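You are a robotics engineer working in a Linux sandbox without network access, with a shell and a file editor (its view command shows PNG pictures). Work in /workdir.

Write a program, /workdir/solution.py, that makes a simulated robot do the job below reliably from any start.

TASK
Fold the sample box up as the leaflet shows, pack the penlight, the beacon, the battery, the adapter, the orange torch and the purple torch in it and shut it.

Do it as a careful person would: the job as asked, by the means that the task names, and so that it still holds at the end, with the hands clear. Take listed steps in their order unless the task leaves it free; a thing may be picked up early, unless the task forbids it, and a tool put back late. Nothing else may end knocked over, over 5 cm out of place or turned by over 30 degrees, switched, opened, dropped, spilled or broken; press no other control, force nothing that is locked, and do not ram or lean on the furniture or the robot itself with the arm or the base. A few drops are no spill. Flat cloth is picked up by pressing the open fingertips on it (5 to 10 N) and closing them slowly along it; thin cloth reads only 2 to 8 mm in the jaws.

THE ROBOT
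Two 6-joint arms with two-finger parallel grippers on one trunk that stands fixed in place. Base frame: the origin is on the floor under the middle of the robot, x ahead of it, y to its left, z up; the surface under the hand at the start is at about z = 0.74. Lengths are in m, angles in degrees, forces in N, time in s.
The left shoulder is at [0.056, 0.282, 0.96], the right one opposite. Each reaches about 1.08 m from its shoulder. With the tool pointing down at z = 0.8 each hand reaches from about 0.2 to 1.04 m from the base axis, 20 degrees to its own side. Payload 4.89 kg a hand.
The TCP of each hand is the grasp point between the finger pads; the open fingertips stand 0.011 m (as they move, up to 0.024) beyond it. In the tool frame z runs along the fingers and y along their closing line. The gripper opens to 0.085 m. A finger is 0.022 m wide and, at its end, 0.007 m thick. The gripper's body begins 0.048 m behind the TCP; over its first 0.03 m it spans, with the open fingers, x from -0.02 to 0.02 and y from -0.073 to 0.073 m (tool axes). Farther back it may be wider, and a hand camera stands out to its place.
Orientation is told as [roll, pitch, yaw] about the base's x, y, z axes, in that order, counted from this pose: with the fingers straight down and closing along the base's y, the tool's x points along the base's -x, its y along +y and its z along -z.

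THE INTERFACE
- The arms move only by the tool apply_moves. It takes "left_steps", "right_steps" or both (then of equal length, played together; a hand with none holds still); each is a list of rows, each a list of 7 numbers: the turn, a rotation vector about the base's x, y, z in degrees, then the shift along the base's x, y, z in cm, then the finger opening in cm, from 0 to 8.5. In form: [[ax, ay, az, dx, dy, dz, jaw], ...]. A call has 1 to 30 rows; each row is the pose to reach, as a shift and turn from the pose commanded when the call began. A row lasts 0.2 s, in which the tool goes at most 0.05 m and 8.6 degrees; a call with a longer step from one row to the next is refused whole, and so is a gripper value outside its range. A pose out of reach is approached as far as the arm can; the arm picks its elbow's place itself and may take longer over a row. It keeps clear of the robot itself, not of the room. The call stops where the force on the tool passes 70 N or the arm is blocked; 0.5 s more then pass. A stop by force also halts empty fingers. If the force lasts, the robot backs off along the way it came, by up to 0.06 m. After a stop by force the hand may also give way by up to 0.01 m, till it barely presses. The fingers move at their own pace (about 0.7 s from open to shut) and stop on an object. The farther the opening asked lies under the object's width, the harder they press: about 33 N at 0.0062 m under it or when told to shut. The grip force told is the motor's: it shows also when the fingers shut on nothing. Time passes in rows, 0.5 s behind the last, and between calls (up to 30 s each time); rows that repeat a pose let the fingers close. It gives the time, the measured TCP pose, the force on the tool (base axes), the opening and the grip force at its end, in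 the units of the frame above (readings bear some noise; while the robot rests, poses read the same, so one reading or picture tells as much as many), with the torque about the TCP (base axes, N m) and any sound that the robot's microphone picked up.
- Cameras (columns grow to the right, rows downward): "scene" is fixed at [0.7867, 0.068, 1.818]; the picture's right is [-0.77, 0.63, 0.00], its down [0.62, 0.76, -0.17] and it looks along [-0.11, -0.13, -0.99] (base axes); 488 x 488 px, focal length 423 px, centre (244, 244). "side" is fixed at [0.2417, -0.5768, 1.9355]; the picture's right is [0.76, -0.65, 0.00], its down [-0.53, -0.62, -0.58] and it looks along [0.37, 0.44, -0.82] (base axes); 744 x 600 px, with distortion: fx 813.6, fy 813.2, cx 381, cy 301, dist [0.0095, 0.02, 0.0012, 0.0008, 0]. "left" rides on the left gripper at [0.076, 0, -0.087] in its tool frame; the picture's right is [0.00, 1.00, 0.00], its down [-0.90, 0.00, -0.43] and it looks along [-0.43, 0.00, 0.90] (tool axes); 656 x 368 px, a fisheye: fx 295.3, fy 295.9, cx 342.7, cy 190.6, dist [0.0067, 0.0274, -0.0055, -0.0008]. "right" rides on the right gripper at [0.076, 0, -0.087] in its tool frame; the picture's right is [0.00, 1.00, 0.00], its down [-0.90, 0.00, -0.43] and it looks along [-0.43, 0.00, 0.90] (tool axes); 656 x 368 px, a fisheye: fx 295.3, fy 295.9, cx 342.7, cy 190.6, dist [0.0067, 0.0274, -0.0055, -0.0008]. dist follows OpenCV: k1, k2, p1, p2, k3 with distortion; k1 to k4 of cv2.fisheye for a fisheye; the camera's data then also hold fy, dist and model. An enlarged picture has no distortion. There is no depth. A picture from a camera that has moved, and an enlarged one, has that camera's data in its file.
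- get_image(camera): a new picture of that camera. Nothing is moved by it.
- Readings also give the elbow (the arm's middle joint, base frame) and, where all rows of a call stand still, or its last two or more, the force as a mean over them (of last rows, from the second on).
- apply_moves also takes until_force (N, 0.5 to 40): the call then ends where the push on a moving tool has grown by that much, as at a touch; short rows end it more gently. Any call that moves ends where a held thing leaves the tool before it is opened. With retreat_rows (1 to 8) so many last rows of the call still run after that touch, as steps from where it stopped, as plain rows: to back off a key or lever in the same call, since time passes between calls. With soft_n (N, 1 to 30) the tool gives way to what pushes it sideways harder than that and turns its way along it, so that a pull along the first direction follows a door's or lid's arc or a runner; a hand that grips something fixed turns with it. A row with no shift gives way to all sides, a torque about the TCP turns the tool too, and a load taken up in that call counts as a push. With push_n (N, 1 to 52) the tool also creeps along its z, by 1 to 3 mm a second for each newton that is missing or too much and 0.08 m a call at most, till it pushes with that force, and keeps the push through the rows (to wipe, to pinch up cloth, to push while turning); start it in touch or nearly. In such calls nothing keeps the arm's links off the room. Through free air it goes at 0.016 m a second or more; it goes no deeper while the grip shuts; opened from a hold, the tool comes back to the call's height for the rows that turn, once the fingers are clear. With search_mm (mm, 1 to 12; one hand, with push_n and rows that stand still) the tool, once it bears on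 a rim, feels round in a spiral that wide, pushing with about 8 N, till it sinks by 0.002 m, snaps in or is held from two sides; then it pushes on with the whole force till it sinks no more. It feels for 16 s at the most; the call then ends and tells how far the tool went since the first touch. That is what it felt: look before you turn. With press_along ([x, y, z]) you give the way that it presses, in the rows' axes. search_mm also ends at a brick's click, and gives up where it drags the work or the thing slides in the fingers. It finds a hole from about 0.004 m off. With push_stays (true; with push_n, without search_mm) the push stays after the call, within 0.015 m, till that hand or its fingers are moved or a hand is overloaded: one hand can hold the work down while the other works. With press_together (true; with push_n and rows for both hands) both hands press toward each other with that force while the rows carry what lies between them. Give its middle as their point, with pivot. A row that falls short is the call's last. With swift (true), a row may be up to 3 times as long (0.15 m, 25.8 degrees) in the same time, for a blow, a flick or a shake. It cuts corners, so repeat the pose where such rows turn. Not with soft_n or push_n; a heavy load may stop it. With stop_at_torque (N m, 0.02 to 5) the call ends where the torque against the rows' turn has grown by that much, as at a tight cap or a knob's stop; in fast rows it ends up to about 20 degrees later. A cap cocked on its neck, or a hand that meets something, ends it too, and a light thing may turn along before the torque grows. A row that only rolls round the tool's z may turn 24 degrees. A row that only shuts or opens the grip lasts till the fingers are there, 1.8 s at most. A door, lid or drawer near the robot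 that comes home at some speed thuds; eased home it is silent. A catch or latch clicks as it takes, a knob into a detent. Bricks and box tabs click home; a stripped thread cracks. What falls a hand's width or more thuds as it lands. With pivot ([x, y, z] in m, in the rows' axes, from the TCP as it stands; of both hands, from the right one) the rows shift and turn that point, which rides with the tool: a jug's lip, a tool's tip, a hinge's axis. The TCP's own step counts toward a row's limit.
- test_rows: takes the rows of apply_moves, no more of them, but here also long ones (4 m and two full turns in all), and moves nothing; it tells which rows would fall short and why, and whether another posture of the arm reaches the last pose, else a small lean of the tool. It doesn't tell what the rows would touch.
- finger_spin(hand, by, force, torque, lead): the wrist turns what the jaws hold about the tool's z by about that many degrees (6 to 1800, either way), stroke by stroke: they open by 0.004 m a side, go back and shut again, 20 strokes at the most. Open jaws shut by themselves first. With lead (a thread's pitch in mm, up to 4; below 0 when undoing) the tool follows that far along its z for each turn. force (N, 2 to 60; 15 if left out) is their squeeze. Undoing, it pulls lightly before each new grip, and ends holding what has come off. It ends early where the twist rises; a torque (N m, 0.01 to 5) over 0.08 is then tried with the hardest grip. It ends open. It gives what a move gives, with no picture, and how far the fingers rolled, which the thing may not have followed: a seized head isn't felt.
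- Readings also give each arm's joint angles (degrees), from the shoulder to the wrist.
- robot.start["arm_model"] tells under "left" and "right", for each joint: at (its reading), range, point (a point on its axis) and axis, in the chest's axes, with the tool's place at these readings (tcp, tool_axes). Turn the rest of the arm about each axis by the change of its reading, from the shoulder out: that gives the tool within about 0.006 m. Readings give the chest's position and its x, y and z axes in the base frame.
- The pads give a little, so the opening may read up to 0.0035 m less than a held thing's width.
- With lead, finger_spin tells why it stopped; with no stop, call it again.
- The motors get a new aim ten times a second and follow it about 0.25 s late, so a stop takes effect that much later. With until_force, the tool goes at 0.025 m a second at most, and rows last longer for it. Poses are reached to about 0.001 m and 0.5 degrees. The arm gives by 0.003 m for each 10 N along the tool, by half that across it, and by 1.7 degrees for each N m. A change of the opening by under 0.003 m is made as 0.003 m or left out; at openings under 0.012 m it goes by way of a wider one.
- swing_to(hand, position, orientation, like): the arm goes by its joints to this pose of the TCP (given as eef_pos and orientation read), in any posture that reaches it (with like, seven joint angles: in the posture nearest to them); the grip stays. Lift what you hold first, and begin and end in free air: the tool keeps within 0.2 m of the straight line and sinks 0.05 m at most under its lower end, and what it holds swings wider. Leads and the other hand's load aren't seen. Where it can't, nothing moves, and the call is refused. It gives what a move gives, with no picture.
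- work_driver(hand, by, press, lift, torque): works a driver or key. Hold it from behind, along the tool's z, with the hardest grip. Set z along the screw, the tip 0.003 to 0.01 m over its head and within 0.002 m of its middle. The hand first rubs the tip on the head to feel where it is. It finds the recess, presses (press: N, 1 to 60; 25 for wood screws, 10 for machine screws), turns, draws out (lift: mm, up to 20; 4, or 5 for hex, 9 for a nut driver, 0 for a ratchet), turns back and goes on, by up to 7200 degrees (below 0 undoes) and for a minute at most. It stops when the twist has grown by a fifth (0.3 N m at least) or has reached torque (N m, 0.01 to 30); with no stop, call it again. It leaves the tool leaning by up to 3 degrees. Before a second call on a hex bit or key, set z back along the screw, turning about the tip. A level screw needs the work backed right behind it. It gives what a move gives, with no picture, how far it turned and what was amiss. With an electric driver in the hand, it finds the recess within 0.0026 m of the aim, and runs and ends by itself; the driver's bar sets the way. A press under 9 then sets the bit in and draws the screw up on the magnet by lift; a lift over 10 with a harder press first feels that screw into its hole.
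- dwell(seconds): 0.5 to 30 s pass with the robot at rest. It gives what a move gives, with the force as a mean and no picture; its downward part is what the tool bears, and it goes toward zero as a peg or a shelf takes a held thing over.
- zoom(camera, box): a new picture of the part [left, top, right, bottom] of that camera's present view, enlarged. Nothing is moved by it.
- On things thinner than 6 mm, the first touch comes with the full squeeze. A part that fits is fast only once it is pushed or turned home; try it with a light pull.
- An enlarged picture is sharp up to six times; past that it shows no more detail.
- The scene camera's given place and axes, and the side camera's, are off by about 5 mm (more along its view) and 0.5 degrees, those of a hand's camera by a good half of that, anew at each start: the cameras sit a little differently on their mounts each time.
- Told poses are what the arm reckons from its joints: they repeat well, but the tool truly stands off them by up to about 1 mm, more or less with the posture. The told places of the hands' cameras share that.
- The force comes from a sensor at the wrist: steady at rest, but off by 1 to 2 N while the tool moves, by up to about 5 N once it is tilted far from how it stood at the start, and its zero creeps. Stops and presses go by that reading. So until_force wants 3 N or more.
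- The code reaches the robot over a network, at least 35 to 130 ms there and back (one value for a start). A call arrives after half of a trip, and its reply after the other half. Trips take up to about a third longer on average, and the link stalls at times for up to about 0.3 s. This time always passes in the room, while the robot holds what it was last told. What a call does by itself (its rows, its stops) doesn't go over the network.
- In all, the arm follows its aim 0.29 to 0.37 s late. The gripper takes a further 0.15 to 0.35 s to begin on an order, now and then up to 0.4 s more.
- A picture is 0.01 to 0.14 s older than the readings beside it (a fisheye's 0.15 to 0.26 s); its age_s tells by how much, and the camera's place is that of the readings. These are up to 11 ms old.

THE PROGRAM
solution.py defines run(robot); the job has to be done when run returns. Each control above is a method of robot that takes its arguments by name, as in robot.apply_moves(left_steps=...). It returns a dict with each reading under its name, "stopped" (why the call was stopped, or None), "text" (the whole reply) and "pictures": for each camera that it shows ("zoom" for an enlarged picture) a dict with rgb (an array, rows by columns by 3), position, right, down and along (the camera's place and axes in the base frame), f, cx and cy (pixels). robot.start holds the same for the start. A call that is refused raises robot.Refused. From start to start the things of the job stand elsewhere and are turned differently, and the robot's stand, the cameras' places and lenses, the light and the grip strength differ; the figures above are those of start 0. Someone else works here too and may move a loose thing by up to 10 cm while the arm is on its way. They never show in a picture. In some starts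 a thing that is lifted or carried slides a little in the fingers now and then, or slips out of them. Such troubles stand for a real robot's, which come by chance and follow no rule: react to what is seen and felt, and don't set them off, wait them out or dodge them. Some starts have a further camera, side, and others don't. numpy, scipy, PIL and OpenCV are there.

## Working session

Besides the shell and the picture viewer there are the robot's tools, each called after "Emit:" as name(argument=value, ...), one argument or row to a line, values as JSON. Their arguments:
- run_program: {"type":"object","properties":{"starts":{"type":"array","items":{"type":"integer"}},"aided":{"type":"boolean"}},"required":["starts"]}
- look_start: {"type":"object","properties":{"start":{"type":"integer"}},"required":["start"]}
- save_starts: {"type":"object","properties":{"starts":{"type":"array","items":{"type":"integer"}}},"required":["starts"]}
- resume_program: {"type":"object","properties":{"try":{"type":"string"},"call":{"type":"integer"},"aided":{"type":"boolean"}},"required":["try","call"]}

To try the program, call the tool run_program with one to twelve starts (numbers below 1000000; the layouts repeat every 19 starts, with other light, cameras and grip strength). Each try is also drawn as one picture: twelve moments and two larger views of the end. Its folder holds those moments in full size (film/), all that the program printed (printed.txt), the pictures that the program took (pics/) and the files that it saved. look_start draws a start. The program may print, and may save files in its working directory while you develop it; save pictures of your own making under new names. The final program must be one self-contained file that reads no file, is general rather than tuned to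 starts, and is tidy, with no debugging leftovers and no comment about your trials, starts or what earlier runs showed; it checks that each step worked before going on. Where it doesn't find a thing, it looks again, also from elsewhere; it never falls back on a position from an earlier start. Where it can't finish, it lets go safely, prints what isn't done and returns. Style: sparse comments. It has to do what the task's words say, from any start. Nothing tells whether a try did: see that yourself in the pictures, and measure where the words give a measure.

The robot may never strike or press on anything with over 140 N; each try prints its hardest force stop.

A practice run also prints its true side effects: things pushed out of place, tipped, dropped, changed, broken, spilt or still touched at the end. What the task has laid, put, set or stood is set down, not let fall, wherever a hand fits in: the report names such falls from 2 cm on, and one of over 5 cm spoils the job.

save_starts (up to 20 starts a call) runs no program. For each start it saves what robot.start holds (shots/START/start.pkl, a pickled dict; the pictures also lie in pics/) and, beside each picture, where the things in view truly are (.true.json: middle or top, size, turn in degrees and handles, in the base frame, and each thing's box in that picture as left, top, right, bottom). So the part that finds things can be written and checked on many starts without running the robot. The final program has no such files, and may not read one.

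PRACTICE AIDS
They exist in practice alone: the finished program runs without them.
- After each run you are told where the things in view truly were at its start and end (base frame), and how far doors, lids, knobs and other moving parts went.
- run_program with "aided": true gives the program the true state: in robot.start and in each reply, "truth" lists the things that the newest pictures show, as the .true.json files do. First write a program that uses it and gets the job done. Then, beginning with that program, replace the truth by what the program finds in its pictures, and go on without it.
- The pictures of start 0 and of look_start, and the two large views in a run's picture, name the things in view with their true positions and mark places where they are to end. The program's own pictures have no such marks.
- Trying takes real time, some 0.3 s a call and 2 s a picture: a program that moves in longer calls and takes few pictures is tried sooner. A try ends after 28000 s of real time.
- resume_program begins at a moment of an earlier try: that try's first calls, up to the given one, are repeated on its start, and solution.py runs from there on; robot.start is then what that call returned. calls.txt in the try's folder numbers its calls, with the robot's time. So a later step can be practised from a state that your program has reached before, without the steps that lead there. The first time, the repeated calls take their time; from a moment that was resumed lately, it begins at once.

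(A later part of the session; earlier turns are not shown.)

```bash
cd /workdir/dev; cat d_arm.py e_bench.py
```

```text
Pose = namedtuple('Pose', 'position rotation jaw')
PAD = 0.011


def finger_reach(jaw):
    """How far the fingertips stand beyond the TCP."""
    return 0.0102 + 0.013 * np.sqrt(max(0, 1 - (jaw / 0.085) ** 2))


def tip_pose(point, rotation, jaw=0):
    return Pose(point - rotation[:, 2] * finger_reach(jaw), rotation, jaw)


def raised(pose, by):
    return pose._replace(position=pose.position + UP * by)


def attitude(pose):
    return Rotation.from_matrix(pose.rotation @ FINGERS_DOWN).as_rotvec()


def turn_between(a, b):
    return np.degrees(np.linalg.norm(attitude(b) - attitude(a)))


def blend(a, b, share):
    """Turns go by way of the fingers-down pose, which keeps the wrist off its limits."""
    rotation = Rotation.from_rotvec(attitude(a) * (1 - share) + attitude(b) * share).as_matrix()
    return Pose(a.position * (1 - share) + b.position * share, rotation @ FINGERS_DOWN, b.jaw)


def hand_points(pose, load):
    """Points on the underside of the fingers, what they hold, the knuckles, the body and the camera."""
    half, reach = pose.jaw / 2, finger_reach(pose.jaw)
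    levels = ((0, max(PAD, load), half + 0.007, reach), (0, 0.018, half + 0.028, -0.02),
              (0, 0.04, 0.055, -0.06), (0.076, 0.02, 0.02, -0.07))
    points = [(x + a * dx, b * dy, z) for x, dx, dy, z in levels
              for a in (-1, -0.5, 0, 0.5, 1) for b in (-1, 0, 1)]
    return pose.position + np.array(points) @ pose.rotation.T


def overlap(pose, obstacles, margin, load=0):
    """How far the hand has to rise to be above the obstacle points that come within margin of it."""
    hand = hand_points(pose, load)
    near = cdist(hand[:, :2], obstacles[:, :2]) < margin
    return np.where(near, obstacles[:, 2] - hand[:, 2:], -1).max()


class Arm:
    def __init__(self, robot, side):
        self.robot, self.side, self.camera, self.clicks, self.load = robot, side, Camera(), 0, None
        self.outward = 1 if side == 'left' else -1
        self.shoulder = vec(0.06, 0.42 * self.outward, 0.96)
        self.read(robot.start)
        self.aim = Pose(self.position, self.rotation, min(self.opening, 0.085))

    def read(self, reply):
        self.position, self.force = vec(*reply[self.side + '_eef_pos']), vec(*reply[self.side + '_contact_force'])
        self.rotation = Rotation.from_euler('xyz', reply[self.side + '_orientation'], True).as_matrix() @ FINGERS_DOWN
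        self.opening = reply[self.side + '_opening']
        self.tip = self.position + self.rotation[:, 2] * finger_reach(self.opening)
        self.clicks += reply.get('text', '').partition('heard')[2].partition('\n')[0].count('click')

    def spare_reach(self, pose):
        along = pose.rotation[:, 2]
        wrist = pose.position - 0.242 * along - self.shoulder
        bearing = np.arctan2(wrist[1], wrist[0]) + self.outward * np.arcsin(0.133 / np.hypot(*wrist[:2]))
        ahead = vec(np.cos(bearing), np.sin(bearing), 0)
        link = np.cross(np.cross(ahead, UP), along)
        wrist -= 0.1 * link / np.linalg.norm(link) * np.sign(link @ ahead)
        return 0.817 - np.hypot(wrist @ ahead, wrist[2])

    def reachable(self, pose):
        """The pose, leant towards the shoulder if it is out of reach otherwise."""
        axis = np.cross(pose.position - self.shoulder, UP)
        for degrees in range(0, 31, 2):
            leant = pose._replace(rotation=turn(axis / np.linalg.norm(axis), degrees) @ pose.rotation)
            if self.spare_reach(leant) > 0.005:
                break
        return leant

    def sync(self, loaded=False):
        """Take the measured pose for the commanded one, less what the arm gives under its load."""
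        along = self.rotation[:, 2]
        give = 0.00015 * (self.force + along * (self.force @ along)) * loaded
        self.aim = Pose(self.position - give, self.rotation, self.aim.jaw)

    def steps(self, rows):
        return {self.side + '_steps': [
            [*Rotation.from_matrix(row.rotation @ self.aim.rotation.T).as_rotvec(degrees=True).tolist(),
             *((row.position - self.aim.position) * 100).tolist(), float(row.jaw * 100)] for row in rows]}

    def send(self, rows, **how):
        return self.arrive(rows, self.robot.apply_moves(**self.steps(rows), **how), how)

    def arrive(self, rows, reply, how=()):
        """Take in the reply to these rows; gives why they were cut short, if they were."""
        self.read(reply)
        self.aim, stopped = rows[-1], reply['stopped']
        if not stopped and 'push_n' not in how and np.linalg.norm(self.position - self.aim.position) > 0.015:
            stopped = 'it fell short'
        if stopped or 'push_n' in how:
            self.sync(loaded=not stopped)
        return stopped

    def move(self, *poses, step=0.045, rest=0, **how):
        """Go through the poses; True if a touch that was asked for ended it."""
        rows = []
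        for a, b in zip((self.aim, *poses), poses):
            count = int(max(np.linalg.norm(b.position - a.position) / step, turn_between(a, b) / 8.4)) + 1
            rows += [blend(a, b, (k + 1) / count) for k in range(count)]
        rows += rows[-1:] * rest
        for first in range(0, len(rows), 30):
            batch = rows[first:first + 30]
            stopped = self.send(batch, **how)
            if not stopped:
                continue
            if 'held thing' in stopped:
                reached = np.argmin([np.linalg.norm(row.position - self.position) for row in batch])
                return self.move(*rows[first + reached:], step=step, **how)
            if 'until_force' in how and 'as was asked' in stopped:
                return True
            raise Failed(f'the {self.side} arm stopped: {stopped}')
        return False

    def touch(self, pose, force=4, step=0.004):
        return self.move(pose, step=step, until_force=force)

    def press(self, force, way, *poses, **how):
        self.move(*poses or [self.aim], rest=0 if poses else 4, push_n=force, press_along=way.tolist(), **how)

    def withdraw(self, *poses, step=0.015):
        """Move out of a loaded touch into free air."""
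        self.move(*poses, step=step, rest=1)
        self.sync()

    def set_jaw(self, jaw):
        self.move(self.aim._replace(jaw=min(jaw, 0.085)), rest=1)

    def wait(self, seconds):
        self.read(self.robot.dwell(seconds=seconds))

    def look(self):
        self.wait(0.5)
        return View(self.robot.get_image(camera=self.side)['pictures'][self.side], self.camera)


def move_together(one, its_rows, other, other_rows):
    reply = one.robot.apply_moves(**one.steps(its_rows), **other.steps(other_rows))
    stops = one.arrive(its_rows, reply), other.arrive(other_rows, reply)
    if any(stops):
        raise Failed(f'the arms stopped: {stops[0] or stops[1]}')


SIDES, WINGS = ('near side', 'far side'), ('near wing', 'far wing')
EARS = ('near front ear', 'far front ear', 'near back ear', 'far back ear')
LID_UP = {'back': 40, 'lid': 1, 'flap': 46, 'near wing': 93, 'far wing': 93}
SPRUNG_OPEN = {**LID_UP, 'back': 60, 'lid': 55}


class Bench:
    """The two arms, and what is known of the box, the leaflet, the items and the bare table."""

    def __init__(self, robot):
        self.robot, self.arms = robot, [Arm(robot, side) for side in HANDS]
        self.box, self.leaflet, self.items, self.bare = None, None, {}, np.zeros(MAP_SHAPE, bool)

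    @property
    def front(self):
        return self.arms[self.box.handed > 0]

    @property
    def back(self):
        return self.arms[self.box.handed < 0]

    def other(self, arm):
        return self.arms[arm is self.arms[0]]

    def at(self, point, tool, jaw=0):
        return tip_pose(self.box.world(point), tool, jaw)

    def offset(self, pose, by):
        return pose._replace(position=pose.position + self.box.axes @ by)

    def expect(self, folds):
        self.box = self.box.with_folds(folds)

    def way(self, arm):
        """The side of the box, along its y, that this arm works from."""
        return -1 if arm is self.front else 1

    def obstacles(self, box=None):
        return np.vstack([thing.surface() for thing in (box or self.box, self.leaflet) if thing])

    def corners(self, start, end, load):
        """The way from start to end, clear of the leaflet and, with a load, round the raised lid."""
        if not self.leaflet:
            return np.array([start, end])
        ahead, aside = -0.035 - load / 2, Leaflet.HALF + 0.11
        exits = [(ahead, y, 0) for y in (-aside, aside, *self.leaflet.local([start, end])[:, 1])]
        round_lid = [(x, y, 0) for x in (-0.13, 0.13) for y in (0.06, 0.36)]
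        nodes = np.vstack([start, end, self.leaflet.world(exits), self.box.world(round_lid)]) * (1, 1, 0)
        lines = np.linspace(nodes[:, None], nodes[None], 30)
        x, y, _ = self.leaflet.local(lines).T
        toll = 1 + 1000 * np.minimum(x - ahead, aside - abs(y)).clip(0)
        if load and self.box.folds.get('back', 0) > 15:
            toll += 4 * (abs(self.box.local(lines)[..., :2] - (0, 0.215)) < (0.125, 0.14)).all(-1).T
        _, before = shortest_path(toll.mean(-1) * cdist(nodes, nodes) + 0.005, indices=1, return_predecessors=True)
        order = [0]
        while order[-1] != 1:
            order.append(before[order[-1]])
        return nodes[order]

    def route(self, arm, goal, load):
        """Poses on the way to the goal, which keep to this arm's side of the other hand."""
        corners = self.corners(arm.aim.position, goal.position, load)
        run = np.r_[0, np.cumsum(np.linalg.norm(np.diff(corners[:, :2], axis=0), axis=1) + 1e-6)]
        count = int(max(run[-1] / 0.035, turn_between(arm.aim, goal) / 8)) + 1
        path, way = [blend(arm.aim, goal, k / count) for k in range(count + 1)], self.way(arm)
        for k, pose in enumerate(path[1:-1], 1):
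            pose.position[:2] = [np.interp(run[-1] * k / count, run, corners[:, i]) for i in (0, 1)]
            x, y, _ = (pose.position - self.other(arm).tip) @ self.box.axes
            if abs(x) < 0.125:
                path[k] = self.offset(pose, (0, way * max(0, 0.1 - way * y), 0))
        return path

    def travel(self, arm, goal, load=0):
        """Go up, across and down; load is the half length of what the hand holds."""
        path, obstacles, margin = self.route(arm, goal, load), self.obstacles(), 0.023 if load else 0.015
        heights = [pose.position[2] + max(overlap(pose, obstacles, 0.025, load) + margin, 0) for pose in path]
        heights = np.maximum(maximum_filter1d(heights, 3), TABLE + 0.075)
        arm.move(*(arm.reachable(raised(pose, height - pose.position[2])) for pose, height in zip(path, heights)), goal)

    def hover(self, arm, point, yaw=0):
        self.travel(arm, arm.reachable(self.at(point, self.box.tool(yaw))))

    def park(self, arm, clear_of=None):
        way = self.way(arm)
        out, height = (0.30, 0.18) if arm is self.front else (0.40, 0.24)
        if clear_of:
            out = max(out, way * self.box.local(clear_of.position)[1] + 0.33)
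        if np.linalg.norm(self.box.local(arm.tip) - (-0.02, way * out, height)) > 0.04:
            self.hover(arm, (-0.02, way * out, height))

    def note(self, views):
        """Map the bare table and keep the best sighting of each item in these views."""
        seen = [sight_items(view, self.box) for view in views]
        for name in KINDS:
            sightings = [sighting for found in seen for sighting in found[name]
                         if sighting.doubt < CLEAR_SIGHT or name not in self.items]
            if sightings:
                self.items[name] = min(sightings, key=lambda sighting: sighting.doubt + 0.004 * sighting.slant)
        for view in views:
            self.bare |= view.plan(view.table, MAP_CORNER, MAP_SHAPE, MAP_CELL, 0) > 0.5

    def locate(self, *arms, unknown=(), or_else=(), slack=0.03):
        """Fit the box to new views, which it gives. Unknown creases may be at any angle; or_else is a second guess."""
        def likeliest(changes):
            return min(map(box.with_folds, changes), key=lambda guess: sum(view.mismatch(guess) for view in views))

        for _ in range(3):
            views, box = [arm.look() for arm in arms], self.box
            box = likeliest([{}, dict(or_else)])
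            for name in unknown:
                box = likeliest([{}, *({name: angle} for angle in range(0, 101, 10))])
            loose = [name for name, angle in box.folds.items() if angle not in (0, 90) or name in unknown]
            box = (fit_box(views, box, loose, slack=slack)
                   or fit_box(views, search_box(views, box.folds, box.pose[2] + np.arange(-45, 46, 3)), loose))
            if box:
                self.box = box
                return views
            for arm in arms:
                arm.move(arm.reachable(raised(arm.aim, 0.05)))
        raise Failed('the box is not to be seen')

    def review(self, unknown=(), or_else=()):
        """Look the box and the items over from both sides."""
        for arm in self.arms:
            self.park(arm)
        self.note(self.locate(*self.arms, unknown=unknown, or_else=or_else))

    def hold(self, arm, y, force):
        """Pin the box to the table at y, leaning away from the other hand, which checks the place."""
        way, helper = self.way(arm), self.other(arm)
        for _ in range(3):
            tool = self.box.tool(-90 * way, lean_y=26 * way)
            self.travel(arm, self.at((0, y, 0.018), tool, 0.03))
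            touched = arm.touch(self.at((0, y, -0.004), tool, 0.03))
            if touched:
                arm.press(force, -UP)
                eased = arm.aim._replace(position=arm.aim.position + arm.force * (0.0003, 0.0003, 0))
                arm.press(force, -UP, eased, eased, eased, push_stays=True)
            self.hover(helper, (0.02, y - 0.13 * way, 0.14))
            self.locate(helper)
            if np.linalg.norm(self.box.local(arm.tip) - (0, y, 0.005)) < 0.009:
                return
            self.let_go(arm)
        raise Failed('the box could not be held down')

    def let_go(self, arm):
        arm.withdraw(raised(arm.aim, 0.07), step=0.02)


def find_blank(bench):
    """Find the blank, then view it from several sides to learn how the cameras sit."""
    views = [View(bench.robot.start['pictures'][arm.side], arm.camera) for arm in bench.arms]
    for x, y in ((0.6, 0.3), (0.72, 0.2), (0.5, 0.2), (0.6, 0.4)):
        bench.box = fit_box(views, search_box(views, {}, range(-180, 180, 3)), calibrate=True)
        if bench.box:
            for arm in bench.arms:
                bench.park(arm)
                views.append(arm.look())
            for arm, point, yaw in ((bench.front, (0.02, -0.02, 0.14), 0), (bench.front, (0, -0.12, 0.15), 90),
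                                    (bench.back, (0, 0.27, 0.15), -90), (bench.back, (0.02, 0.18, 0.14), 0)):
                bench.hover(arm, point, yaw)
                views.append(arm.look())
            bench.box = fit_box(views, bench.box, calibrate=True)
        if bench.box:
            bench.note(views)
            bench.leaflet = search_leaflet(bench.bare, bench.box)
            return
        for arm in bench.arms:
            arm.move(Pose(vec(x, y * arm.outward, TABLE + 0.3), FINGERS_DOWN, 0))
        views = [arm.look() for arm in bench.arms]
    raise Failed('the blank is not to be seen')
```

```bash
cd /workdir/dev; cat f_carry.py f_pack.py h_run.py
```

```text
Load = namedtuple('Load', 'name grasp')


def nearest_item(bench, name, pose):
    """The gap between the fingertips and the nearest other item, and that item."""
    fingers = hand_points(pose, 0)[:15, :2]
    return min([(cdist(fingers, spine(other, sighting)).min() - KINDS[other].patch[1] / 2, other)
                for other, sighting in bench.items.items() if other != name], default=(1, None))


def grasp_pose(bench, name, sighting, box=None):
    """The arm that takes an item, and its open hand round it, as clear of the box and other items as may be."""
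    kind, centre, axis = KINDS[name], sighting.centre, sighting.axis
    point = vec(*centre + axis * TORCH_HEAD * ('torch' in name), TABLE + 0.025)
    arm = max(bench.arms, key=lambda arm: arm.spare_reach(Pose(point, FINGERS_DOWN, 0)))
    own = np.degrees(np.arctan2(axis[1], axis[0]))
    yaws = np.arange(-90, 91, 15) if name == 'beacon' else [(own + 90 + 25 * arm.outward) % 180 - 90 - 25 * arm.outward]
    obstacles, poses = bench.obstacles(box), []
    for spare in (0.024, 0.012):
        for yaw in sorted(yaws, key=abs):
            pose = arm.reachable(Pose(point, turn(UP, yaw) @ FINGERS_DOWN, kind.width + spare))
            lowest = min(hand_points(pose._replace(jaw=jaw), 0)[:, 2].min() for jaw in (pose.jaw, kind.width))
            poses.append(raised(pose, TABLE + 0.0035 - lowest))
            if overlap(poses[-1], obstacles, 0.03) < 0 and nearest_item(bench, name, poses[-1])[0] > 0.008:
                return arm, poses[-1]
    return arm, min(poses, key=lambda pose: max(overlap(pose, obstacles, 0.006), 0)
                    - min(nearest_item(bench, name, pose)[0], 0.008))


def find_item(bench, name):
    """Look until the item has been seen from close above. One that has tumbled shows another size."""
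    lookouts = [(arm, x, y * arm.outward) for x in (0.56, 0.74) for y in (0.4, 0.1) for arm in bench.arms]
    known, doubtful = bench.items.pop(name, None), []
    last = known.centre if known else bench.box.pose[:2]
    for _ in range(20):
        if known:
            arm, pose = grasp_pose(bench, name, known)
            pose = Pose(vec(*known.centre, TABLE + 0.15), pose.rotation, pose.jaw)
            pose = raised(pose, max(overlap(pose, bench.obstacles(), 0.025) + 0.015, 0))
        elif lookouts:
            arm, x, y = lookouts.pop(0)
            pose = Pose(vec(x, y, TABLE + 0.3), FINGERS_DOWN, 0.085)
        else:
            break
        bench.park(bench.other(arm), pose)
        bench.travel(arm, arm.reachable(pose))
        seen = sight_items(arm.look(), bench.box)
        bench.items.update({other: sighting for other in seen.keys() - {name} for sighting in seen[other]
                            if sighting.doubt < 0.003 and sighting.slant < 0.8})
        best = min((sighting for sighting in seen[name]
                    if all(np.linalg.norm(sighting.centre - other.centre) > 0.02 for other in doubtful)),
                   key=lambda sighting: sighting.doubt, default=None)
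        if best and known and np.linalg.norm(best.centre - known.centre) < 0.025:
            if best.doubt < CLEAR_SIGHT:
                bench.items[name] = best
                return best
            doubtful.append(best)
            best = None
        known = best
    best = min(doubtful, key=lambda sighting: np.linalg.norm(sighting.centre - last), default=None)
    if best is None or np.linalg.norm(best.centre - last) > 0.35:
        raise Failed(f'the {name} is not to be seen')
    bench.items[name] = best
    return best


def holds(arm):
    """Whether the item that was picked up is still in the jaws."""
    if arm.load and not 0.012 < arm.opening < KINDS[arm.load.name].width + 0.012:
        arm.load = None
    return arm.load is not None


def pick_up(bench, name, rearrange=True):
    """Gives the arm that holds the item and its pose at the grasp."""
    for _ in range(4):
        arm, pose = grasp_pose(bench, name, find_item(bench, name))
        gap, neighbour = nearest_item(bench, name, pose)
        if rearrange and gap < 0.002 and not in_box(bench, neighbour) and relocate(bench, neighbour):
            rearrange = False
            continue
        bench.park(bench.other(arm), pose)
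        bench.travel(arm, arm.reachable(raised(pose, 0.03)))
        if not arm.touch(pose, 6) or arm.position[2] < pose.position[2] + 0.005:
            arm.set_jaw(0)
            arm.load = Load(name, arm.aim)
            if holds(arm):
                return arm, arm.aim
            arm.set_jaw(pose.jaw)
        arm.withdraw(arm.reachable(raised(arm.aim, 0.05)))
    raise Failed(f'the {name} could not be picked up')


def in_box(bench, name):
    return max(abs(bench.box.local((*bench.items[name].centre, TABLE)))) < SIDE_X


def set_down(arm, pose, leeway):
    """Lower the held item till it bears and let it go; it is kept if it bears too high. True if it is down."""
    for force in (4, 10):
        if holds(arm) and arm.position[2] > pose.position[2] + 0.004:
            arm.touch(raised(pose, -0.001), force)
    down = holds(arm) and arm.position[2] < pose.position[2] + leeway
    if down:
        arm.set_jaw(arm.opening + 0.009)
        arm.load = None
    arm.withdraw(arm.reachable(raised(arm.aim, 0.06)), step=0.025)
    return down


def carried(grasp, start, end, degrees):
    """The hand's pose once it has taken an item's centre from start to end and turned it."""
    spin = turn(UP, degrees)
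    return Pose((*end, 0) + spin @ (grasp.position - (*start, 0)), spin @ grasp.rotation, 0)


def carry(bench, arm, pose):
    """Bring the held item to this pose; True if it is still held there."""
    if holds(arm):
        bench.park(bench.other(arm), pose)
        bench.travel(arm, arm.reachable(pose), KINDS[arm.load.name].patch[0] / 2)
    return holds(arm)


def put_back(bench, arm):
    if holds(arm) and carry(bench, arm, raised(arm.load.grasp, 0.03)):
        set_down(arm, arm.load.grasp, leeway=np.inf)


def relocate(bench, name, shift=np.zeros(2)):
    """Move an item to where it is out of the way; False if there is no such place."""
    if not free_place(bench, name, shift):
        return False
    arm, grasp = pick_up(bench, name, rearrange=False)
    place, degrees = free_place(bench, name, shift) or (bench.items[name], 0)
    goal = carried(grasp, bench.items[name].centre, place.centre, degrees)
    if carry(bench, arm, raised(goal, 0.03)) and set_down(arm, goal, 0.012):
        bench.items[name] = place
    put_back(bench, arm)
    return True


def in_reach(bench, box, margin):
    spots = ((bench.front, 0.152, -0.005, 0.06), (bench.front, 0.135, -0.12, 0.07), (bench.back, 0.135, 0.11, 0.07),
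             (bench.back, 0.138, 0.215, 0.06), (bench.back, 0.01, -0.053, 0.09), (bench.back, 0.047, -0.016, 0.09))
    return all(arm.spare_reach(tip_pose(box.world(spot), box.tool())) > margin for arm, *spot in spots)


def plan_slide(bench):
    """The least shift that brings all work on the blank into reach and keeps its base on the table."""
    if in_reach(bench, bench.box, 0.006):
        return np.zeros(2)
    edge = MAP_CORNER[0] + MAP_CELL * np.argmax(bench.bare.sum(1) > 50)
    footing = [(-SIDE_X, -WALL_Y, 0), (-SIDE_X, WALL_Y, 0), (-0.03, 0.25, 0)]
    for shift in sorted(np.mgrid[-0.2:0.001:0.01, -0.2:0.201:0.01].reshape(2, -1).T, key=np.linalg.norm):
        box = bench.box.shifted(shift)
        if box.world(footing)[:, 0].min() > edge + 0.005 and in_reach(bench, box, 0.016):
            return shift
    raise Failed('the blank lies out of reach')


def room_map(free):
    return cv2.distanceTransform(free.astype(np.uint8), cv2.DIST_L2, 5) * MAP_CELL


def room_to_work(box, shift):
    """A map of the distance from where the blank lies and will slide, and where fingers will stand beside it."""
    spots = [(-0.008, 0.008, -0.225, -0.19), (-0.008, 0.008, 0.35, 0.385)]
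    spots += [(s * a, s * b, c, d) for s in (-1, 1) for a, b, c, d in ((0.13, 0.165, -0.07, 0.003),
                                                                       (0.12, 0.152, 0.207, 0.283))]
    shapes = [box.shifted(shift).world([(a, c, 0), (b, c, 0), (b, d, 0), (a, d, 0)]) for a, b, c, d in spots]
    for share in np.linspace(0, 1, 8):
        shapes += box.shifted(shift * share).polygons()
    return room_map(~cover(shapes))


def well_placed(bench, name, sighting, shift, room, margin):
    """Out of the way of the folding, and to be picked up with an upright hand once the lid is up."""
    if room[to_cells(spine(name, sighting))].min() < KINDS[name].patch[1] / 2 + margin:
        return False
    box = bench.box.shifted(shift).with_folds(LID_UP)
    arm, pose = grasp_pose(bench, name, sighting, box)
    return (arm.spare_reach(pose._replace(rotation=FINGERS_DOWN)) > 2 * margin - 0.033
            and overlap(pose, bench.obstacles(box), margin + 0.01) < 0)


def free_place(bench, name, shift):
    """A place for the item on the bare table, near to where it lies and with room all round, and the turn to it."""
    bare, now, room = bench.bare.astype(np.uint8), bench.items[name], room_to_work(bench.box, shift)
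    for other in sorted(bench.items, key=lambda other: other != name):
        line = np.c_[to_cells(spine(other, bench.items[other]))[::-1]]
        cv2.polylines(bare, [line], False, int(other == name), 13 if other == name else int(KINDS[other].width / MAP_CELL))
    space, (arm, grasp), options = room_map(bare), grasp_pose(bench, name, now), []
    for degrees in (0, -45, 45, -90, 90):
        axis = turn(UP, degrees)[:2, :2] @ now.axis
        for spot in np.argwhere(np.minimum(space, room)[::3, ::3] > 0.025) * 3 * MAP_CELL + MAP_CORNER:
            place = now._replace(centre=spot, axis=axis)
            clearance = space[to_cells(spine(name, place))].min() - KINDS[name].patch[1] / 2
            if clearance > 0.022:
                cost = np.linalg.norm(spot - now.centre) + abs(degrees) / 900 - 8 * min(clearance, 0.04)
                options.append((cost, degrees, place))
    options.sort(key=lambda option: option[0])
    for margin in (0.018, 0.011):
        for _, degrees, place in options:
            goal = carried(grasp, now.centre, place.centre, degrees)
            if (arm.spare_reach(goal) > 0.02 and abs(attitude(goal)[2]) < 2.2
                    and well_placed(bench, name, place, shift, room, margin)):
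                return place, degrees
    return None


def slide_blank(bench, shift):
    """Drag the blank under two fingertips that stand abreast."""
    arm, heading = bench.front, np.degrees(np.arctan2(shift[1], shift[0]))
    tool = turn(UP, (heading + 90) % 180 - 90) @ FINGERS_DOWN
    bench.park(bench.back)
    bench.travel(arm, arm.reachable(bench.at((0, 0.06, 0.018), tool, 0.05)))
    arm.touch(raised(arm.aim, -0.022))
    arm.press(15, -UP)
    goal = arm.aim._replace(position=arm.aim.position + (*shift * 1.1, 0))
    arm.press(15, -UP, goal, step=0.008)
    bench.let_go(arm)
    bench.box = bench.box.shifted(shift)


def make_room(bench):
    """Slide the blank into reach, and move the items that would be in the way or out of reach."""
    for name in KINDS:
        if name not in bench.items:
            find_item(bench, name)
    for _ in range(12):
        shift = plan_slide(bench)
        room = room_to_work(bench.box, shift)
        awkward = [name for name, sighting in bench.items.items()
                   if not well_placed(bench, name, sighting, shift, room, 0.008)]
        if not any(relocate(bench, name, shift) for name in awkward):
            if not shift.any():
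                return
            slide_blank(bench, shift)
        bench.review()
    raise Failed('there is no room to fold the blank')


FLOOR_CELL = 0.0015
FLOOR = np.moveaxis(np.mgrid[-56:57, -56:57, 2:3][..., 0], 0, -1) * FLOOR_CELL


def survey_box(bench, arm):
    """The items that are seen in the box, and a map of what is taken of its floor."""
    bench.park(bench.other(arm))
    taken, seen = np.ones(FLOOR.shape[:2], bool), set()
    for x, y in ((0.03, -0.03), (0.09, 0.02)):
        bench.hover(arm, (x, y, 0.16))
        view, = bench.locate(arm)
        floor = bench.box.world(FLOOR)
        taken &= view.sample(view.card, view.project(floor)) < 0.5
        for name, mask in item_masks(view.sample(view.colour, view.project(floor + UP * 0.012))).items():
            if mask.sum() * FLOOR_CELL ** 2 > 0.3 * np.prod(KINDS[name].patch):
                seen.add(name)
    survey_box.taken = taken #DBG
    return seen, taken


def footprint(name, x, y, yaw):
    """The floor cells that an item and the opened fingers round it need."""
    kind = KINDS[name]
    along, across = np.moveaxis(abs((FLOOR - (x, y, 0)) @ turn(UP, yaw)), -1, 0)[:2]
    if name == 'beacon':
        body = np.hypot(along, across) < kind.width / 2 + 0.002
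    else:
        body = (along < kind.patch[0] / 2 + 0.002) & (across < kind.patch[1] / 2 + 0.002)
    prongs = (name == 'adapter') & (along < 0.038) & (across < 0.009)
    fingers = (abs(along - TORCH_HEAD * ('torch' in name)) < PAD) & (across < kind.width / 2 + 0.011)
    return (body | prongs | fingers).astype(np.float32)


def choose_slot(name, taken, later):
    """The item's own slot or, where something lies there, the nearest one that leaves room for the later items."""
    kind, options = KINDS[name], []
    claims = taken + 0.2 * sum(footprint(other, *KINDS[other].slot) for other in later)
    detour = np.linalg.norm(FLOOR[..., :2] - kind.slot[:2], axis=-1)
    for yaw in (0, 90):
        along, across = np.moveaxis(abs(FLOOR @ turn(UP, yaw)), -1, 0)[:2]
        fits = (along < 0.076 - kind.patch[0] / 2 - 0.016 * (name == 'adapter')) & (across < 0.055 - kind.width / 2)
        fits |= (detour < 0.003) & (yaw == kind.slot[2])
        clash = cv2.filter2D(claims.astype(np.float32), -1, footprint(name, 0, 0, yaw), borderType=cv2.BORDER_CONSTANT)
        cost = np.where(fits, clash + 2500 * np.minimum(detour, 0.02) + 200 * detour + 20 * (yaw != kind.slot[2]), np.inf)
        options.append((cost.min(), *FLOOR.reshape(-1, 3)[cost.argmin(), :2], yaw))
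    return min(options)[1:]


def put_in_box(bench, name, slot, leeway):
    """Gives the arm that carried the item. What can't be set down in its slot is put back."""
    kind, (x, y, yaw) = KINDS[name], slot
    arm, grasp = pick_up(bench, name)
    offset = vec(*bench.items[name].centre, TABLE + kind.height / 2) - grasp.position
    ahead, _, below = offset @ grasp.rotation

    def goal():
        tool = bench.box.tool(-yaw * bench.way(arm))
        return Pose(bench.box.world((x, y, CARD + kind.height / 2 + below)) - tool[:, 0] * ahead, tool, 0)

    if carry(bench, arm, raised(goal(), 0.08)):
        bench.locate(*bench.arms)
        if carry(bench, arm, raised(goal(), 0.03)) and set_down(arm, goal(), leeway):
            bench.items[name] = bench.items[name]._replace(centre=goal().position[:2])
        put_back(bench, arm)
    return arm


def pack(bench):
    arm, tries = bench.front, dict.fromkeys(KINDS, 0)
    while True:
        packed, taken = survey_box(bench, arm)
        missing = [name for name in KINDS if name not in packed]
        if not missing:
            return
        name = missing[0]
        tries[name] += 1
        if tries[name] > 5:
            raise Failed(f'the {name} would not go into the box')
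        headroom = WALL - CARD - KINDS[name].height
        arm = put_in_box(bench, name, choose_slot(name, taken, missing[1:]), 0.012 if tries[name] < 3 else headroom)


# what is done, by which function, and the creases that it leaves at any angle when it is broken off
STEPS = (
    ('finding the blank', find_blank, ()),
    ('making room', make_room, ()),
    ('folding up the sides', fold_sides, SIDES),
    ('folding in the ears', fold_ears, EARS),
    ('rolling the front wall', roll_front_wall, ('front', 'top', 'inner')),
    ('creasing the wings and the flap', crease_lid, (*WINGS, 'flap')),
    ('raising the back wall and the lid', raise_lid, ('back',)),
    ('packing', pack, ()),
    ('shutting the box', shut, ('back', 'lid')),
)


def succeeds(action, *arguments):
    try:
        action(*arguments)
    except Exception as error:
        print(f'Trouble: {error}')
        return False
    return True


def draw_back(arm):
    arm.wait(0.5)
    arm.sync()
    if arm.aim.jaw == 0 and arm.opening > 0.0015 and not holds(arm):
        arm.set_jaw(arm.opening + 0.012)
    arm.withdraw(arm.reachable(arm.aim._replace(position=arm.aim.position - 0.07 * arm.rotation[:, 2])))


def release(bench):
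    """Draw the hands back, the one that pins the box last, and put back what they hold."""
    for arm in sorted(bench.arms, key=lambda arm: arm.force[2]):
        succeeds(draw_back, arm)
    for arm in bench.arms:
        succeeds(put_back, bench, arm)


def start_afresh(bench, creases):
    if bench.leaflet:
        bench.review(creases)
        if bench.box.folds.get('back', 0) < 15:
            make_room(bench)


def carry_out(bench, step, creases):
    """Do a step, starting it afresh after trouble; True if it got done."""
    for attempt in range(3):
        if (not attempt or succeeds(start_afresh, bench, creases)) and succeeds(step, bench):
            return True
        release(bench)
    return False


def run(robot):
    bench = Bench(robot)
    for index, (_, step, creases) in enumerate(STEPS):
        if not carry_out(bench, step, creases):
            print('Not done:', '; '.join(title for title, *_ in STEPS[index:]))
            return
    print('The box is folded, packed and shut.')
```

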